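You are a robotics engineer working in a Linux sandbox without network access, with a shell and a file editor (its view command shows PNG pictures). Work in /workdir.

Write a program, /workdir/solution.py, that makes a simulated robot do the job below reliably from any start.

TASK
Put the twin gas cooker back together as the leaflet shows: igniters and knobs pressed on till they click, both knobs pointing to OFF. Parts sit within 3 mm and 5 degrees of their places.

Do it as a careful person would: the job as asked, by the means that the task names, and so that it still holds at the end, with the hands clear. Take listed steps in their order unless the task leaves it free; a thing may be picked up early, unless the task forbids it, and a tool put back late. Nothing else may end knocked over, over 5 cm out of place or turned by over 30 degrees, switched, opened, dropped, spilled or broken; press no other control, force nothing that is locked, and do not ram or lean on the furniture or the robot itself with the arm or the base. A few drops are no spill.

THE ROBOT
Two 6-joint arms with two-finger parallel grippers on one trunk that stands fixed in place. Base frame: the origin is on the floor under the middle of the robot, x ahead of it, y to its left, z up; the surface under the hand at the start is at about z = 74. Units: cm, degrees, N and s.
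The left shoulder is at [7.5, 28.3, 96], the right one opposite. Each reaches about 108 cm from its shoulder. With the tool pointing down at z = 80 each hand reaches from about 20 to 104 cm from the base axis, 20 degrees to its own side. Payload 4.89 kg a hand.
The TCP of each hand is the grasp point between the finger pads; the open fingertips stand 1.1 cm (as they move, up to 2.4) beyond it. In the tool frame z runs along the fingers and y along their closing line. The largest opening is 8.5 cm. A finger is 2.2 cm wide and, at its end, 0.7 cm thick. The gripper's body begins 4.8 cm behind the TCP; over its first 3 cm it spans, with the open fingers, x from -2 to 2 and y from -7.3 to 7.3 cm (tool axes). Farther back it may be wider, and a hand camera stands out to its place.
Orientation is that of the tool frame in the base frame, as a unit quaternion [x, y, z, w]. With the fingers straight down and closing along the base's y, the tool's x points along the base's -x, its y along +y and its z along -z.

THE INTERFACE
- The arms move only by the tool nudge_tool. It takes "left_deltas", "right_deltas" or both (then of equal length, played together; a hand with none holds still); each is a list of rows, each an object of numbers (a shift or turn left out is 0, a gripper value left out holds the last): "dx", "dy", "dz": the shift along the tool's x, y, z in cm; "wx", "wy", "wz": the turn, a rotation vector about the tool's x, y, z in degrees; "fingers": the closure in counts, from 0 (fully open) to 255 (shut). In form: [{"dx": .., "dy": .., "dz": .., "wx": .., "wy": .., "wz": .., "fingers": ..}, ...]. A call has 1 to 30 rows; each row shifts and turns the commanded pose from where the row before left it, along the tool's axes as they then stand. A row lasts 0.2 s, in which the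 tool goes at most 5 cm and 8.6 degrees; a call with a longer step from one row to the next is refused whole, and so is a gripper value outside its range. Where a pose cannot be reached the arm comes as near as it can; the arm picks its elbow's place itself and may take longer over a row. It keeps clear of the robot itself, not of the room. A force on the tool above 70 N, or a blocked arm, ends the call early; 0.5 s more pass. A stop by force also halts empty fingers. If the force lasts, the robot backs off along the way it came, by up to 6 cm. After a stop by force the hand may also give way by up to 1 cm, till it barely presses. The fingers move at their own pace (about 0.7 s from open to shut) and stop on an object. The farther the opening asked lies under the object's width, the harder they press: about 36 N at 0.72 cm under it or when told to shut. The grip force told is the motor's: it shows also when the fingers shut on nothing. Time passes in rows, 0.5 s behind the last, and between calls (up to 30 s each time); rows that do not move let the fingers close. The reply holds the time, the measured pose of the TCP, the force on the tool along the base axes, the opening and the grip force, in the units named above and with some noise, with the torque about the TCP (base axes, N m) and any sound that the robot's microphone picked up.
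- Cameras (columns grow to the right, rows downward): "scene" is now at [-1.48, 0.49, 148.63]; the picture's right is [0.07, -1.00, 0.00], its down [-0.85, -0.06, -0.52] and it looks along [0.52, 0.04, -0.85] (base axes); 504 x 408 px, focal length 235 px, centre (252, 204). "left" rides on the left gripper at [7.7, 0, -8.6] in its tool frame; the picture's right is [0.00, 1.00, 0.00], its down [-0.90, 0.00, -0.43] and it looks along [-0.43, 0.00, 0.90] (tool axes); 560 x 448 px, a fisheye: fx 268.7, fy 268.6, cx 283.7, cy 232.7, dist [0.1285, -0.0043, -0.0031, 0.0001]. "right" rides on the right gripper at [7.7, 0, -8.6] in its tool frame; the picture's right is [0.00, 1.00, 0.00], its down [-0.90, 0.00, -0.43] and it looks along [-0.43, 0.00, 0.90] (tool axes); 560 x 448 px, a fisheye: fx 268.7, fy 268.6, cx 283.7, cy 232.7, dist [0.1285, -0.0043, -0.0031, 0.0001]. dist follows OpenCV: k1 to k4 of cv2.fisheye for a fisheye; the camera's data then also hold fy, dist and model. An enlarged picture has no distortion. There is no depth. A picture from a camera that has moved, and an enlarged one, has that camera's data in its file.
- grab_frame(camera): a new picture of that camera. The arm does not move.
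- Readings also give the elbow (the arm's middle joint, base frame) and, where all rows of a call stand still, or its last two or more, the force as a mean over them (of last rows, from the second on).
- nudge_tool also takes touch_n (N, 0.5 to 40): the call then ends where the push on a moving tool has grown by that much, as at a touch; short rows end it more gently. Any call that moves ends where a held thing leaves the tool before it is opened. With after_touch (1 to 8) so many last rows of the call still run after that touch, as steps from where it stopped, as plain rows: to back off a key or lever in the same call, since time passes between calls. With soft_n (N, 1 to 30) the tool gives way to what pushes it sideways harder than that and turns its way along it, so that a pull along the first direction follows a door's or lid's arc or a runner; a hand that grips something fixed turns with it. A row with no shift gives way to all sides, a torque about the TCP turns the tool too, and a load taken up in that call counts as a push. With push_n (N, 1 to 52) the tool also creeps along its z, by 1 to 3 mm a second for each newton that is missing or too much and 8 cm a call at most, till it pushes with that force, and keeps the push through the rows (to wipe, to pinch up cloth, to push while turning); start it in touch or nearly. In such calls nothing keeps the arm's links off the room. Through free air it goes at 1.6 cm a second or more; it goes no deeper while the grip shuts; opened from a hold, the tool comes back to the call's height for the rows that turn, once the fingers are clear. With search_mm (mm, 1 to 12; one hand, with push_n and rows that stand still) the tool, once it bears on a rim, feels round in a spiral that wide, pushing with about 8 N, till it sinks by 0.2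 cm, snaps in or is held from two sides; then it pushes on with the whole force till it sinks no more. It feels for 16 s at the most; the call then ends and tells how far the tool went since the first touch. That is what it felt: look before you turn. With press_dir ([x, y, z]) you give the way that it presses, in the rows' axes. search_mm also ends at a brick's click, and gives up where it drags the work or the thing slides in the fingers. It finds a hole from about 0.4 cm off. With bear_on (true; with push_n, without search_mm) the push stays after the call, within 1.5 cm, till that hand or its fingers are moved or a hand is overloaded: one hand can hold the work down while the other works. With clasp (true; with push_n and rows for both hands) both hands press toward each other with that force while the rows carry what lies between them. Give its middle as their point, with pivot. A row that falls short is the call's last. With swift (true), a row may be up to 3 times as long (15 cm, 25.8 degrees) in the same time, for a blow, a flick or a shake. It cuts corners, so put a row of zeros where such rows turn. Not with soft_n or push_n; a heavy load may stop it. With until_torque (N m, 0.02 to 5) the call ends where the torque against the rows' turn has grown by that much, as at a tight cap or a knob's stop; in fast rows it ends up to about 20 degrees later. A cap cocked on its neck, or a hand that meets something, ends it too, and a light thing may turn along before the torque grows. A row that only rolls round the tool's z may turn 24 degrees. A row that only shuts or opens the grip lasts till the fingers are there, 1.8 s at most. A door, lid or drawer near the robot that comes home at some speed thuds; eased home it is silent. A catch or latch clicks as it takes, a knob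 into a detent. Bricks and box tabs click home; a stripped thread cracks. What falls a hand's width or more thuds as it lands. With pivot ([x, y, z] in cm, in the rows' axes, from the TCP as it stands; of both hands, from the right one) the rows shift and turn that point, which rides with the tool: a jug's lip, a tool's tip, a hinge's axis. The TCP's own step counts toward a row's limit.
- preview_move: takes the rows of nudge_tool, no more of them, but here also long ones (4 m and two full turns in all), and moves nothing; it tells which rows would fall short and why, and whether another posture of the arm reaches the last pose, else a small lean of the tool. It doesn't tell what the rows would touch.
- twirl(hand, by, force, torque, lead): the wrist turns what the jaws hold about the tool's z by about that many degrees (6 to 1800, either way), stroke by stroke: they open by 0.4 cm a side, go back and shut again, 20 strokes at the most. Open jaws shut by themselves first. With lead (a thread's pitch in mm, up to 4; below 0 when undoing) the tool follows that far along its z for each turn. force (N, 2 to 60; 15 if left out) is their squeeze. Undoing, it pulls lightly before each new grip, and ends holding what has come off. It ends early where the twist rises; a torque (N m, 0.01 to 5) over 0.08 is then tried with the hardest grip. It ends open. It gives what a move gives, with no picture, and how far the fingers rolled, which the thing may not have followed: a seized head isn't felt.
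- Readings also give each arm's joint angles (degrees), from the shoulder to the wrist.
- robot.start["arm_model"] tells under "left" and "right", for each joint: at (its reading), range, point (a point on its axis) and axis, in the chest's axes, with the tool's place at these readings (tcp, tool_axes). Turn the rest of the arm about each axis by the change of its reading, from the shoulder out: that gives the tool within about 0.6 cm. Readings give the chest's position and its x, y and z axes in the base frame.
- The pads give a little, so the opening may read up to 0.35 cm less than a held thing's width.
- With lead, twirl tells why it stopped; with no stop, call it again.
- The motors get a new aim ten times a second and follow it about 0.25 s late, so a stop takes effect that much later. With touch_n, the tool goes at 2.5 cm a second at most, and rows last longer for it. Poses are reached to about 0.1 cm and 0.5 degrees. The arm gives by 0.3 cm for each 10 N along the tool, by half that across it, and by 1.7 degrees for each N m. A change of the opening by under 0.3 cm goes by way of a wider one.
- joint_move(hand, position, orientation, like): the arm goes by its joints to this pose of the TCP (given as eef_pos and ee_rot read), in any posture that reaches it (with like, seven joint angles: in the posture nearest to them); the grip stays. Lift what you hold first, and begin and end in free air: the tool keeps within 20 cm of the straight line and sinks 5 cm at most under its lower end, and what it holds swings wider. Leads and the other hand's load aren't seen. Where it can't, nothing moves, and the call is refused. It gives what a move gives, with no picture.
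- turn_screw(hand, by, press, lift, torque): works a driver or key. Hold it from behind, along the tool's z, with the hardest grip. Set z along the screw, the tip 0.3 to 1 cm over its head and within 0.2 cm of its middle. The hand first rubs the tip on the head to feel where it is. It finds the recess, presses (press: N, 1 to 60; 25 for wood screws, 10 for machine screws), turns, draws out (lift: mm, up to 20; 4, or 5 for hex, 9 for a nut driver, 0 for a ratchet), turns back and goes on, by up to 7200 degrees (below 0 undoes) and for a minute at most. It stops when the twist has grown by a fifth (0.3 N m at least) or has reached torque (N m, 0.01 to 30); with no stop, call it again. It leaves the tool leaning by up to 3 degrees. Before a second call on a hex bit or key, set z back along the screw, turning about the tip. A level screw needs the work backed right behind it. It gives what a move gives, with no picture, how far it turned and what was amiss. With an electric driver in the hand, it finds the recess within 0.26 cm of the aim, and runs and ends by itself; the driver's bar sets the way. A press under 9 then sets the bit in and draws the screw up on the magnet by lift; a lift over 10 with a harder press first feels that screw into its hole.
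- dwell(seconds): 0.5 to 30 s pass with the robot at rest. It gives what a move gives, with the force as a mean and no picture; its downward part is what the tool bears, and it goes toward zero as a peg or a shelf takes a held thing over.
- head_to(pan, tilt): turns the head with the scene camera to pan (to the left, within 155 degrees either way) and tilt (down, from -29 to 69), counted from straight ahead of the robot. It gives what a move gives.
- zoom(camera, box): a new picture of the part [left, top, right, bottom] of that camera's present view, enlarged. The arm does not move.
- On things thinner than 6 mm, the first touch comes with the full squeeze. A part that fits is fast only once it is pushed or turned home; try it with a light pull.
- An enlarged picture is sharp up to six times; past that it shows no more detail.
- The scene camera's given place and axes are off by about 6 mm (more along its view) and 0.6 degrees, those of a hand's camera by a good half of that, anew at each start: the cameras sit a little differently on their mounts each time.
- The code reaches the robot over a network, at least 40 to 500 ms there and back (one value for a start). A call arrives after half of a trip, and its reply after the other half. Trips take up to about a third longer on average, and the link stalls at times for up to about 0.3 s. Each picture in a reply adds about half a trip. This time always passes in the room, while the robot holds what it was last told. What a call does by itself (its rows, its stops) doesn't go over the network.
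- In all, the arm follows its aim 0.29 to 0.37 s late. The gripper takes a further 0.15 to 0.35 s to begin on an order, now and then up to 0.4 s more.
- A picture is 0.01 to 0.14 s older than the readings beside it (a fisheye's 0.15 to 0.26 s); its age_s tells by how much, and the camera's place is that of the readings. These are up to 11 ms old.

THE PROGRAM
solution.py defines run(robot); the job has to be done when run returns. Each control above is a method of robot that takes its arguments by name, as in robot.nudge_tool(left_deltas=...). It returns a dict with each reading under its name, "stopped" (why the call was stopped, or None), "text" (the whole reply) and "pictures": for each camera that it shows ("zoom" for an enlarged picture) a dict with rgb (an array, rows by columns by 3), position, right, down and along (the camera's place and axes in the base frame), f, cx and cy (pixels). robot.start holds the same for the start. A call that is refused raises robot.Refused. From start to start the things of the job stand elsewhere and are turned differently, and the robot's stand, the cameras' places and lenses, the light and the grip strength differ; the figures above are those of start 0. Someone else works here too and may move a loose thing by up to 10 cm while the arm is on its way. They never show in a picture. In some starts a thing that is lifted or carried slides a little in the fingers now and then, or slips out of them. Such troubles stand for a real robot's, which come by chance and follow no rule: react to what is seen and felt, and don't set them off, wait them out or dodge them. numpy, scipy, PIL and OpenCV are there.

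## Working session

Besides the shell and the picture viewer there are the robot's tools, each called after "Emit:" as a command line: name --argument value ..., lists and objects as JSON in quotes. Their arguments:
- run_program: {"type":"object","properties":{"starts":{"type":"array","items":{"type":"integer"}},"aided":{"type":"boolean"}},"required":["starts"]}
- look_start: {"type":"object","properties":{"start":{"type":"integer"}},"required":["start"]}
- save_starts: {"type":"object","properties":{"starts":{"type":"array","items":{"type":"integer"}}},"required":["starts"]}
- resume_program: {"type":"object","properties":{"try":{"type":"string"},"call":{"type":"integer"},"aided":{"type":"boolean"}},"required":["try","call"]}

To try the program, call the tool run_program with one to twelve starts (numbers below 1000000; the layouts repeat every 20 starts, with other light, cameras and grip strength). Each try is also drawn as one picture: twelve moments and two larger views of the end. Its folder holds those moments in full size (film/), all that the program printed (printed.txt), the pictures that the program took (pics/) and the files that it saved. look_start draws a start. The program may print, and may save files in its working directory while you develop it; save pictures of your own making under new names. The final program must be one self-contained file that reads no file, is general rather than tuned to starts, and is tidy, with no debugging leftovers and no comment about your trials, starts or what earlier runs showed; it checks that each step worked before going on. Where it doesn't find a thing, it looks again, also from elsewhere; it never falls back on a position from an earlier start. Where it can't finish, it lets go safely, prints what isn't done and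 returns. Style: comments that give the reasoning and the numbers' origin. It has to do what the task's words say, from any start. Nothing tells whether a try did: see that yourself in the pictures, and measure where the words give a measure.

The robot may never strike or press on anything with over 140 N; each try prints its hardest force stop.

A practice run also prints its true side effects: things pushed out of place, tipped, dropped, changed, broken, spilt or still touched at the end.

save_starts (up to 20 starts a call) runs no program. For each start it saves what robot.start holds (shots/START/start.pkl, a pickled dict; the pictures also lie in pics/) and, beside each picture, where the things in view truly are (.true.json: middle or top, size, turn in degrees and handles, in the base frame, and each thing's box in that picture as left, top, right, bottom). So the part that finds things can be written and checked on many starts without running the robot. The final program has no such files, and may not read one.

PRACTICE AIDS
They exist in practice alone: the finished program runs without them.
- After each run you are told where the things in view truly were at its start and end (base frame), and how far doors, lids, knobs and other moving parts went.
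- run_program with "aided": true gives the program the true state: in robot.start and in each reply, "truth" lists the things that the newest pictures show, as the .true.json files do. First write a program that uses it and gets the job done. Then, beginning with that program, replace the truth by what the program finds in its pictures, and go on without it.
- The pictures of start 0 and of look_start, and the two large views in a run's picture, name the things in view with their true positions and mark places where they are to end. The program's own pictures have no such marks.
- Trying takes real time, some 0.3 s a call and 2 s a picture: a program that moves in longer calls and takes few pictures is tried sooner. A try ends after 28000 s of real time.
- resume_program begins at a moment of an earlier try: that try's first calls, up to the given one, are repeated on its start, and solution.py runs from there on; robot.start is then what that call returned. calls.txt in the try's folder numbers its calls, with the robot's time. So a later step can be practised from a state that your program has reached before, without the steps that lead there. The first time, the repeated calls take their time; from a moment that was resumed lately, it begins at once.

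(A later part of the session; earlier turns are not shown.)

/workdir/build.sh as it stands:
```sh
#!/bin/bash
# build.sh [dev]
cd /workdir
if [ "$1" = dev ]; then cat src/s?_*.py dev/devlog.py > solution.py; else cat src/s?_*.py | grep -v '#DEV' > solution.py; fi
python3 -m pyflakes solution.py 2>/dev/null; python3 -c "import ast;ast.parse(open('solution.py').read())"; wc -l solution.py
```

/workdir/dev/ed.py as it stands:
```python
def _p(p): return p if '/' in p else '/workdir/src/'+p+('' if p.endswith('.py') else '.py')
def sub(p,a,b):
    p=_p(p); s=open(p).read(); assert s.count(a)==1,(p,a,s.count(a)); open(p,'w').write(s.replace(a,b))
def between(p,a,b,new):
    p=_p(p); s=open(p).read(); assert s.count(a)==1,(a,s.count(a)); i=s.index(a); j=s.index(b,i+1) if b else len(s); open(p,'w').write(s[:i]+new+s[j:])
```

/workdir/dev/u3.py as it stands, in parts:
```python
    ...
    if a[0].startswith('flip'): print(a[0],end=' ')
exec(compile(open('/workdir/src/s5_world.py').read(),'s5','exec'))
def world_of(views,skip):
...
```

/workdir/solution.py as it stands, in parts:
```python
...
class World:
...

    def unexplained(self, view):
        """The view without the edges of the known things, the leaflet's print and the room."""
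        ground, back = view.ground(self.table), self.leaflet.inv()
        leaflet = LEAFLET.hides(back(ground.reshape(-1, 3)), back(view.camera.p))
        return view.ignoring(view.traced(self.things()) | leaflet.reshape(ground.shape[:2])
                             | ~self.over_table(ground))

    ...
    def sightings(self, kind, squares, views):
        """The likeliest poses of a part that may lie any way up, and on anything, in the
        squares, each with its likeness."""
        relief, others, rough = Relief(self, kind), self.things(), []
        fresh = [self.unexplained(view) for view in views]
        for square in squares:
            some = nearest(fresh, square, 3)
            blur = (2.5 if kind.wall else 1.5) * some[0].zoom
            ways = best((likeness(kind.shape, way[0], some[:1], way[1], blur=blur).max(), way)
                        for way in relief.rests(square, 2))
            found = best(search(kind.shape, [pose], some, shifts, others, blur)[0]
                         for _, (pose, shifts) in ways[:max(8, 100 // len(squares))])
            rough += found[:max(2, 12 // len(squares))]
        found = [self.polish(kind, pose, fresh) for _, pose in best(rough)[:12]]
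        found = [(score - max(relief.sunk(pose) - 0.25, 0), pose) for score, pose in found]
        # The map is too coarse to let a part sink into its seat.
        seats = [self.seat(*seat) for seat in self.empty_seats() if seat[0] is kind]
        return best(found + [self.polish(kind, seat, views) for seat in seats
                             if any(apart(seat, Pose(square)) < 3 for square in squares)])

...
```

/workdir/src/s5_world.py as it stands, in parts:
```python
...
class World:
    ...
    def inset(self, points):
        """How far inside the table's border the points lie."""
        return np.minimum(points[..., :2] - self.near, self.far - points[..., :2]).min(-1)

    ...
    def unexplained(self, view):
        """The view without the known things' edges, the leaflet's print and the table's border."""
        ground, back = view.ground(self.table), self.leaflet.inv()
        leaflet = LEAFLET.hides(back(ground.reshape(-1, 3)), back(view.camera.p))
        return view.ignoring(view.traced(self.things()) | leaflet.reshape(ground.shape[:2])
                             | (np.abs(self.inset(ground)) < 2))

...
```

```bash
cd /workdir; sed -n 300,600p src/s6_job.py; cat dev/devlog.py
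```

```text
                              in product(sources, self.stances(part, plan, goals, 0.9))]
        for _, plan in islice(best(plans), 40):
            self.park(self.other(plan.arm))
            start, end = plan.tool(plan.source, plan.lean), plan.tool(plan.target, plan.lean)
            grip, release = plan.tool(plan.source), plan.tool(plan.target)
            if plan.arm.can_follow([grip.back(8), grip, start, start.raised(12), end.raised(5), end,
                                    release, release.back(6)]):
                return plan
        return None

    def stances(self, part, plan, frames, opening):
        """The four best of the frames at which the hand can hold the part, each with its merit."""
        arm, hand, found = plan.arm, hand_points(plan.width + opening), []
        for frame in frames:
            tools = [plan.tool(frame, lean) for lean in sorted({0, plan.lean})]
            slope = 180 - tilt(tools[0].R)
            points = np.vstack([tool(hand) for tool in tools])
            if (slope < 62 and points[:, 2].min() > self.world.table - 0.1
                    and all(map(arm.reaches, tools))):
                room = self.world.clearance(points, part)
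                strain = max(abs(arm.roll(tool)) / 300 + abs(arm.stretch(tool) - 55) / 100
                             for tool in tools)
                if room > 0.02:
                    found.append((min(room, 1.5) - strain - slope / 60, frame))
        return best(found)[:4]

    def handy_spots(self, part, sliding=False):
        """Free places on the table where one of the arms has an easy reach."""
        world, body = self.world, part.kind.shape.points(3) + 0.3 * UP

        def handy(spot):
            way = [blend(part.pose, spot, t)(body) for t in np.linspace(0.1, 1, 12) if sliding]
            return (36 < min(np.linalg.norm(spot.p[:2] - arm.base) for arm in self.arms) < 72
                    and all(world.clearance(points, part) > 0.5 for points in way))

        return list(islice(filter(handy, world.free_spots(part)), 10))

    # ---- handling

    def approach(self, part, plan):
        """Looks at the part from just above; tells whether it is where the plan has it."""
        arm, kind, world = plan.arm, part.kind, self.world
        self.travel(arm, plan.tool(plan.source).back(hover(kind)), opening=plan.width + 1.6)
        score, pose = world.locate(kind, plan.source, [arm.look_at(kind, plan.source)], 1.2,
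                                   world.things(but=part))
        dev(f'close {kind.name} {score:.2f} moved {apart(pose, plan.source):.2f} {dev_part(arm, kind, pose)}')  #DEV
        if score < SURE:
            raise Setback(f'the {kind.name} is not where it was seen', part)
        part.pose = pose
        if plan.width != KNOB.grip:  # the yaw of a round grip is the plan's to choose
            pose = pose.turned(z=heading(pose.R.T @ plan.source.R))
        near = apart(pose, plan.source) < 1 and np.linalg.norm(rotvec(pose.R.T @ plan.source.R)) < 12
        plan.source = pose
        return near

    def grip(self, part, plan):
        arm, kind, world = plan.arm, part.kind, self.world
        tool = plan.tool(plan.source)
        arm.move(tool.back(hover(kind) - 3))
        if arm.move(tool, pace=0.5, touch_n=5) and np.linalg.norm(arm.tool.p - tool.p) > 0.2:
            arm.move(tool, pace=0.5, touch_n=5)  # near the robot's body it lands less well
        if np.linalg.norm(arm.tool.p - tool.p) > 0.6:
            raise Setback(f'the fingers could not get down to the {kind.name}', part)
        arm.set_fingers(0)
        if not max(plan.width - 0.4, 0.1) < arm.width < plan.width + 0.4:  # the pads give 0.35 cm
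            raise Setback(f'the fingers missed the {kind.name}', part)
        if kind.wall:  # any piece of a wall feels the same, and pinching it swings the part round
            score, plan.source = world.locate(kind, plan.source, [arm.look()], 1.2,
                                              world.things(but=part))
            dev(f'gripped {score:.2f} {dev_part(arm, kind, plan.source)}')  #DEV
            if score < SURE:
                raise Setback(f'the {kind.name} is not in the fingers as it should be', part)
        arm.held, arm.grasp, arm.clicked = kind, arm.tool.inv() @ plan.source, False
        world.loose.remove(part)
        if plan.lean:  # as the pads take the pan's weight, it will sag by 5.5 degrees
            pinch = arm.grasp.inv()([0, 0, tip_depth(plan.width) - 0.6])
            arm.grasp = arm.grasp.turned(x=5.5 * np.sign(pinch[1]), about=pinch)

    def lift(self, plan, start):
        """Takes the load off what it rests on, leaning it first if it is to be leaned."""
        arm = plan.arm
        more = max(plan.lean - leaning(start, arm.grasp), 0) if plan.lean else 0
        arc = [leaned(start, arm.grasp, angle, on_table=True)
               for angle in np.linspace(0, more, 1 + int(np.ceil(more / 6)))]
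        if not arm.move(*arc, arc[-1].raised(2), pace=1.5):
            raise Setback(f'the {arm.held.name} could not be lifted')
        if plan.lean:
            self.study_grasp(arm)

    def lower(self, plan, target, on_table):
        """Brings the load down till it touches, levelling it on the way if it leans; tells whether
        it got level. A gap under the leaning pan is worth less the steeper it stands."""
        arm = plan.arm
        if not plan.lean:
            arm.move(target.raised(arm.held.lead + 0.4))
        else:
            for gap in (0.3, 0.7, 1.2):
                angles = np.arange(np.clip(leaning(arm.load, arm.grasp), 1, plan.lean), 0, -6)
                arc = [leaned(target, arm.grasp, angle, on_table)
                       .raised(gap / np.cos(np.radians(angle))) for angle in angles]
                if arm.move(*arc, pace=1.0, touch_n=10):
                    break
                dev(f'ARC TOUCH gap {gap} at {leaning(arm.load, arm.grasp):.0f}', True)  #DEV
            else:
                return False
        arm.move(target.raised(-0.4), pace=0.3, touch_n=3)
        return True

    def push_home(self, arm, seat):
        """Presses the load into its seat; tells whether it went in, and clicked if it has to."""
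        def gap():
            return arm.load.p[2] - seat.p[2]

        dev(f'touch gap {gap():.2f}')  #DEV
        for _ in range(4):  # giving way sideways lets a chamfer lead it in
            before = gap()
            arm.press(12 if arm.held.clicks else 5 if arm.held.wall else 8, rows=5, soft_n=1.5)
            if gap() < 0.15 or gap() > before - 0.1:
                break
        if gap() > 0.25 and not arm.clicked and not arm.held.wall:  # it stands on a rim
            dev(f'SEARCH {arm.held.name} gap {gap():.2f}', True)  #DEV
            arm.press(10, search_mm=4)
        dev(f'pressed gap {gap():.2f} clicked {arm.clicked}')  #DEV
        if not arm.held.clicks:
            return gap() < 0.25
        for force in (20, 28):  # the catch holds it off by a millimetre till it is pushed enough
            if not arm.clicked and gap() < 0.4:
                arm.press(force, rows=8, soft_n=2)
                dev(f'harder {arm.held.name} {force} gap {gap():.2f} clicked {arm.clicked}', True)  #DEV
        return arm.clicked

    def release(self, plan, target):
        """Opens just enough to clear the neighbours, draws back, and sees where the part stands."""
        arm, kind = plan.arm, plan.arm.held
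        arm.send([{'dz': 0.0}] * 3, soft_n=1)  # a strained hand would flick the part as it opens
        arm.let_go(plan.width + 0.9)
        part = Part(kind, target, arm.clicked)
        arm.move(arm.tool.back(hover(kind)))
        if tilt(target.R) > 5:
            raise Setback(f'the {kind.name} has been tipped toward its foot', part)
        score, pose = self.world.locate(kind, target, [arm.look_at(kind, target)], 0.8,
                                        self.world.things())
        dev(f'released {kind.name} {score:.2f} {dev_part(arm, kind, pose)}')  #DEV
        if score < SURE:
            raise Setback(f'the {kind.name} is not where it was let go', part)
        return replace(part, pose=pose)

    def set_down(self, plan, target):
        """Carries the load to a place on the table and leaves it there."""
        arm = plan.arm
        self.travel(arm, leaned(target, arm.grasp, plan.lean, True).raised(arm.held.lead + 2))
        self.lower(plan, target, on_table=True)
        self.world.enter(self.release(plan, target))

    def restand(self, part):
        """Stands a part that can't go to its seat as it is on a handy place of the table, or at
        least turns it toward upright. A pan that stands on the table is slid. If no hand can get
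        at the part, a neighbour is moved out of the way instead."""
        world, stuck = self.world, part
        near = [p for p in world.loose if p is not stuck
                and apart(p.pose, stuck.pose) < p.kind.radius + stuck.kind.radius + 3]
        for part in [stuck] + near:
            kind, sliding = part.kind, part.kind is PAN and world.stands(part)
            plan = self.plan(part, self.handy_spots(part, sliding), SLANTS, carry=not sliding)
            if plan:
                break
        else:
            raise Setback(f'no hand can take the {stuck.kind.name}', stuck)
        dev(f'RESTAND {kind.name} {plan.arm.name} tilt {tilt(plan.source.R):.0f}->{tilt(plan.target.R):.0f} tool {180 - tilt(plan.tool(plan.source).R):.0f}->{180 - tilt(plan.tool(plan.target).R):.0f} to {plan.target.p.round(0)}', True)  #DEV
        if not self.approach(part, plan):
            return
        self.grip(part, plan)
        if sliding:
            plan.arm.move(plan.source.raised(0.4), plan.target.raised(0.4), pace=1.5)
            self.lower(plan, plan.target, on_table=True)
            world.enter(self.release(plan, plan.target))
        else:
            self.lift(plan, plan.source)
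            self.set_down(plan, plan.target)

    def insert(self, plan, kind, side):
        """Takes the load to its seat and pushes it home; returns the seat's pose if it went in."""
        world, arm = self.world, plan.arm
        spin = world.seat(kind, side).inv() @ plan.target
        for _ in range(3):
            over = leaned(world.seat(kind, side) @ spin, arm.grasp, plan.lean).raised(kind.lead + 3)
            self.travel(arm, over)
            self.study_grasp(arm)
            world.follow_cooker([arm.look()], [(kind.shape, arm.load)])
            seat = world.seat(kind, side) @ spin
            if apart(leaned(seat, arm.grasp, plan.lean), over) < 1:
                if self.lower(plan, seat, on_table=False) and self.push_home(arm, seat):
                    return seat
                dev(f'RETRY {kind.name} {dev_part(arm, kind, arm.load)}', True)  #DEV
                self.lift(plan, arm.load)
        raise Setback(f'the {kind.name} would not go in')

    def install(self, kind, side, slack):
        """One attempt at filling a seat. What has fallen is cleared away first, from the top."""
        world = self.world
        fallen = [part for part in world.loose if not world.stands(part)]
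        parts = [part for part in world.loose if part.kind is kind]
        if fallen:
            part = max(fallen, key=lambda part: part.pose(part.kind.shape.points(3))[:, 2].max())
        elif parts:
            part = max(parts, key=lambda part: side * part.pose.p[1])
        else:
            raise Setback(f'no {kind.name} is to be seen')
        plan = part.kind is kind and self.plan(part, [world.seat(kind, side)])
        if not plan:
            return self.restand(part)
        dev(f'== {kind.name} {side} {plan.arm.name} yaws {heading(plan.source.R):.0f} {heading(plan.target.R):.0f} lean {plan.lean:.0f}')  #DEV
        if not self.approach(part, plan):
            return
        self.grip(part, plan)
        try:
            self.lift(plan, plan.source)
            seat = self.insert(plan, kind, side)
        except Setback:
            if plan.arm.held:
                for _, spot in self.stances(part, plan, spun(self.handy_spots(part)), 0.9)[:1]:
                    self.set_down(plan, spot)
            raise
        part = self.release(plan, seat)
        world.enter(part, slack)
        dev(f"{'end' if (kind, side) in world.seated else 'NOT SEATED'} {kind.name} {(world.seat(kind, side).inv() @ part.pose).p.round(2)} {tilt(part.pose.R):.1f} {heading(world.cooker.R.T @ part.pose.R):.1f} clicked {part.clicked}", (kind, side) not in world.seated)  #DEV

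    def back_off(self):
        """Leaves whatever is held on what lies under it, and lifts both hands out of the work."""
        for arm in self.arms:
            if arm.held:
                self.world.lose(Part(arm.held, arm.load))
                with suppress(Setback):
                    arm.move(arm.load.raised(self.world.table - arm.load.p[2]), pace=0.5, touch_n=3)
            if arm.held or arm.reading('gripper_force') > 5:
                arm.let_go(arm.width + 1)
            rise = self.world.table + 20 - arm.tool.p[2]
            if rise > 0:
                drawn = arm.tool.back(min(rise, 3))
                arm.move(drawn, drawn.raised(rise), pace=2.5)

    def prepare(self):
        for arm in self.arms:
            arm.set_fingers(0)
            arm.strength = arm.reading('gripper_force')
        dev(f'grip {[arm.strength for arm in self.arms]}', True)  #DEV
        for last in (False, False, True):
            try:
                self.find_cooker()
                self.calibrate()
                return self.survey()
            except Setback as setback:
                if last:
                    raise
                print(f'Looking again: {setback}.')

    def assemble(self):
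        world, attempts = self.world, Counter()
        doubtful = bool(world.lost)
        while attempts[None] < 3 * ATTEMPTS:
            try:
                if doubtful or not world.empty_seats():  # the finished cooker is looked over too
                    self.review()
                    doubtful = False
                if not world.empty_seats():
                    return
                seat = world.empty_seats()[0]
                attempts[seat] += 1
                if attempts[seat] > ATTEMPTS:
                    return
                # A part that looks a little off is set anew; if it stays so, the measure is off.
                self.install(*seat, slack=0.24 if attempts[seat] < 3 else 0.3)
            except Setback as setback:
                print(f'Looking again: {setback}.')
                dev(f'SETBACK {setback}')  #DEV
                if setback.lost:
                    world.lose(setback.lost)
                attempts[None] += 1
                self.back_off()
                doubtful = True


def run(robot):
    job = Job(robot)
    try:
        job.prepare()
        job.assemble()
    except (Setback, robot.Refused) as reason:
        print(f'Stopping: {reason}.')
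    if job.world is None:
        print('Not done: nothing has been put on the cooker.')
        return
    with suppress(Setback, robot.Refused):
        job.back_off()
        for arm in job.arms:
            job.park(arm)
    left = [f"the {'left' if side > 0 else 'right'} {kind.name}"
            for kind, side in job.world.empty_seats()]
    print(f"Not done: {', '.join(left)}." if left else 'The cooker is together.')

# ---- DEV
import json, inspect, time
from PIL import Image
np.set_printoptions(precision=2, suppress=True, linewidth=200)
_log = open('log.txt', 'w'); _n = [0]; _calls = [0]
def dev(text, loud=False):
    print(text, file=_log, flush=True)
    if loud: print(text)
def dev_call(arm, arguments):
    L = arm.reply; h = arm.name
    extra = [l[:150] for l in L['text'].split('\n') if not l.startswith(('left_', 'right_', 'left joints', 'right joints', 'chest', 'head', 'time_s', 'stopped', 'stops so far'))]
    who = [f.function for f in inspect.stack(0)[2:7] if f.function not in ('send', 'call', '_inject')]
    opts = {k: v for k, v in arguments.items() if 'deltas' not in k and k != 'press_dir'}
    print('   ', '/'.join(who[:2][::-1]), h[0], 't', L['time_s'], L[h + '_eef_pos'], 'y%.0f t%.1f' % (heading(arm.tool.R), 180 - tilt(arm.tool.R)), 'F', L[h + '_contact_force'], 'T', L[h + '_torque'], 'w', L[h + '_width'], opts or '', (L['stopped'] or '')[:70], extra or '', file=_log, flush=True)
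    if L['stopped'] and not arguments: print('stop', who[:2], L['stopped'][:90])
def dev_picture(arm, p, reply):
    if 'truth' in reply: arm.reply['truth'] = reply['truth']
    who = [f.function for f in inspect.stack(0)[2:7] if f.function not in ('look_at', '_look2', 'views_from')][0]
    _n[0] += 1; name = '%03d_%s_%s' % (_n[0], who, arm.held.name.split()[1] if arm.held else '')
    Image.fromarray(p['rgb']).save(name + '.png')
    d = {k: (np.asarray(v).tolist() if k != 'model' else v) for k, v in p.items() if k != 'rgb'}
    d.update({arm.name + '_pos': arm.reading('eef_pos'), arm.name + '_rot': arm.reading('ee_rot'), 'hand': arm.name, 'width': arm.width, 'truth': arm.reply.get('truth'), 'mount': arm.mount.tolist(), 'load': [arm.load.p.tolist(), arm.load.R.tolist()]})
    json.dump(d, open(name + '.json', 'w')); print('    pic', name, file=_log)
    for t in arm.reply.get('truth') or []:
        if t['name'] == 'cooker body': _ck[0] = t
    _truth.append(arm.reply.get('truth') or [])
_ck = [None]; _truth = []
def dev_cooker(arm, c):
    b = _ck[0]
    if not b: return ''
    R = turn(z=b['yaw'] + 90); return 'err %s %.1f' % ((c.p - np.array([*b['centre'][:2], 79]) - R @ (2, 0, 0)).round(2), heading(c.R) - heading(R))
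def dev_part(arm, kind, pose):
    ts = [t for T in (_truth[-3:] if isinstance(arm, list) else [arm.reply.get('truth') or []]) for t in T if t['name'] == kind.name]
    if not ts: return ''
    c = pose([0, 0, kind.height / 2]); t = min(ts, key=lambda t: np.linalg.norm(t['centre'] - c))
    return 'err %s tilt %.1f/%d%s z %s' % ((c - t['centre']).round(2), tilt(pose.R), t['tilt'], ' yaw %.0f' % wrap(heading(pose.R) - t['yaw'] - 90) if kind is KNOB else '', t['foot_top_z'])
def dev_found(job):
    w = job.world; T = [t for ts in _truth[-4:] for t in ts]
    if w.lost: dev('MISSING %s' % [p.kind.name for p in w.lost], True)
    for p in w.loose:
        e = min([np.linalg.norm(p.pose.p[:2] - t['centre'][:2]) for t in T if t['name'] == p.kind.name], default=0)
        if e > .7: dev('FALSE %s %s %.1f' % (p.kind.name, p.pose.p.round(1), e), True)
# ---- deliberate drops
DROPS = 4
_send, _review, _views_of = Arm.send, Job.review, Job.views_of
_inj = {}
def _inject(arm, rows, **options):
    who = [f.function for f in inspect.stack(0)[1:4]]
    if DROPS and arm.held and who == ['move', 'travel', 'insert'] and len(rows) > 8:
        if not _inj:
            rng = np.random.default_rng(int(arm.strength * 1000 + arm.robot.start['pictures']['scene']['rgb'].sum()))
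            _inj.update(rng=rng, todo=[ORDER[i] for i in rng.choice(7, DROPS, p=np.array([1.3, 1, 1, 1, 1, .6, 1.1]) / 7)])
        if arm.held in _inj['todo'] and _inj['rng'].random() < .7:
            _inj['todo'].remove(arm.held)
            k = int(len(rows) * _inj['rng'].uniform(.2, .7)); rows = [dict(r) for r in rows[:k + 4]]
            rows[k]['fingers'] = closure(arm.width + 1.2); kind, grasp = arm.held, arm.grasp
            dev(f'DROP {kind.name} row {k}', True)
            arm.held = None; _send(arm, rows, **options); arm.aim = arm.tool; arm.held = kind
            return _send(arm, [{'fingers': 255}])
    return _send(arm, rows, **options)
Arm.send = _inject
_fails = [0]
def _review2(job):
    t = time.process_time(); _review(job); dev(f'review took {time.process_time() - t:.0f} s')
    _fails[0] = _fails[0] + 1 if job.world.lost else 0
    if job.world.lost: dev('STILL LOST %s' % [(p.kind.name, {(*t['centre'], t['tilt']) for T in _truth[-12:] for t in T if t['name'] == p.kind.name}) for p in job.world.lost], True)
    if _fails[0] >= 1: raise job.robot.Refused('dev stop')
Job.review = _review2
```

```bash
cd /workdir/dev; cat > e1.py <<'EOF'
from ed import *
sub('s5_world', '''    def unexplained(self, view):
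        """The view without the known things' edges, the leaflet's print and the table's border."""''',
'''    def unexplained(self, view, border=2):
        """The view without the known things' edges, the leaflet's print and the table's border."""''')
sub('s5_world', "| (np.abs(self.inset(ground)) < 2))", "| (np.abs(self.inset(ground)) < border))")
sub('s5_world', '''        fresh = [self.unexplained(view) for view in views]
''', '''        border = 0 if kind.wall else 2  # a straight edge can only pass for a piece of a small rim
        fresh = [self.unexplained(view, border) for view in views]
''')
EOF
python3 e1.py; cd ..; ./build.sh dev; sed -i 's/^DROPS = 4/DROPS = 0/' solution.py; cd dev; (time timeout 550 python3 -u mock.py 3 lyingigniter slipcap) 2>&1 | tail -30
```

```text
1747 solution.py
stop ['move', 'travel'] the held thing left the tool
Looking again: the burner cap slipped out of the fingers.
sighted burner cap 0.95 [ 53.8 -17.2  74.6] err [ 0. -0. -0.] tilt 0.0/0 z [74.0]
inspected burner cap 0.97 n=3 [ 53.8 -17.2  74.4] err [-0.   0.  -0.2] tilt 179.8/0 z [74.0]
RESTAND burner cap right tilt 180->72 tool 60->48 to [ 66. -17.  77.]
   [let go at tilt 108]
Looking again: the burner cap has been tipped toward its foot.
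sighted burner cap 0.78 [ 66.2 -17.1  76.9] err [-0.02 -0.    0.22] tilt 89.8/90 z [76.7]
inspected burner cap 0.91 n=3 [ 66.4 -17.1  76.7] err [0.18 0.05 0.01] tilt 90.4/90 z [76.7]
RESTAND burner cap right tilt 90->47 tool 11->48 to [ 70. -25.  76.]
   [let go at tilt 133]
Looking again: the burner cap has been tipped toward its foot.
sighted burner cap 0.96 [ 70.1 -25.2  74.6] err [-0.02  0.03  0.2 ] tilt 0.0/179 z [75.0]
inspected burner cap 0.81 n=3 [ 70.  -25.2  74.6] err [-0.08 -0.    0.2 ] tilt 180.0/179 z [75.0]
RESTAND burner cap right tilt 180->87 tool 45->48 to [ 62. -29.  77.]
   [let go at tilt 87]
Looking again: the burner cap has been tipped toward its foot.
sighted burner cap 0.79 [ 61.5 -29.2  76.7] err [ 0.05 -0.02 -0.02] tilt 90.0/89 z [76.7]
inspected burner cap 0.92 n=3 [ 61.6 -29.2  76.7] err [ 0.18 -0.    0.01] tilt 90.5/89 z [76.7]
RESTAND burner cap right tilt 90->0 tool 46->45 to [ 69. -25.  74.]
   [let go at tilt 180]
   [let go at tilt 179]
COOKER MOVED 0.22
The cooker is together.
calls 346 sim 648 real 322 left events []
WRONG burner cap [-0.02 -9.    3.85] 179.9999759726798

real	5m22.357s
user	6m16.156s
sys	0m8.201s
```

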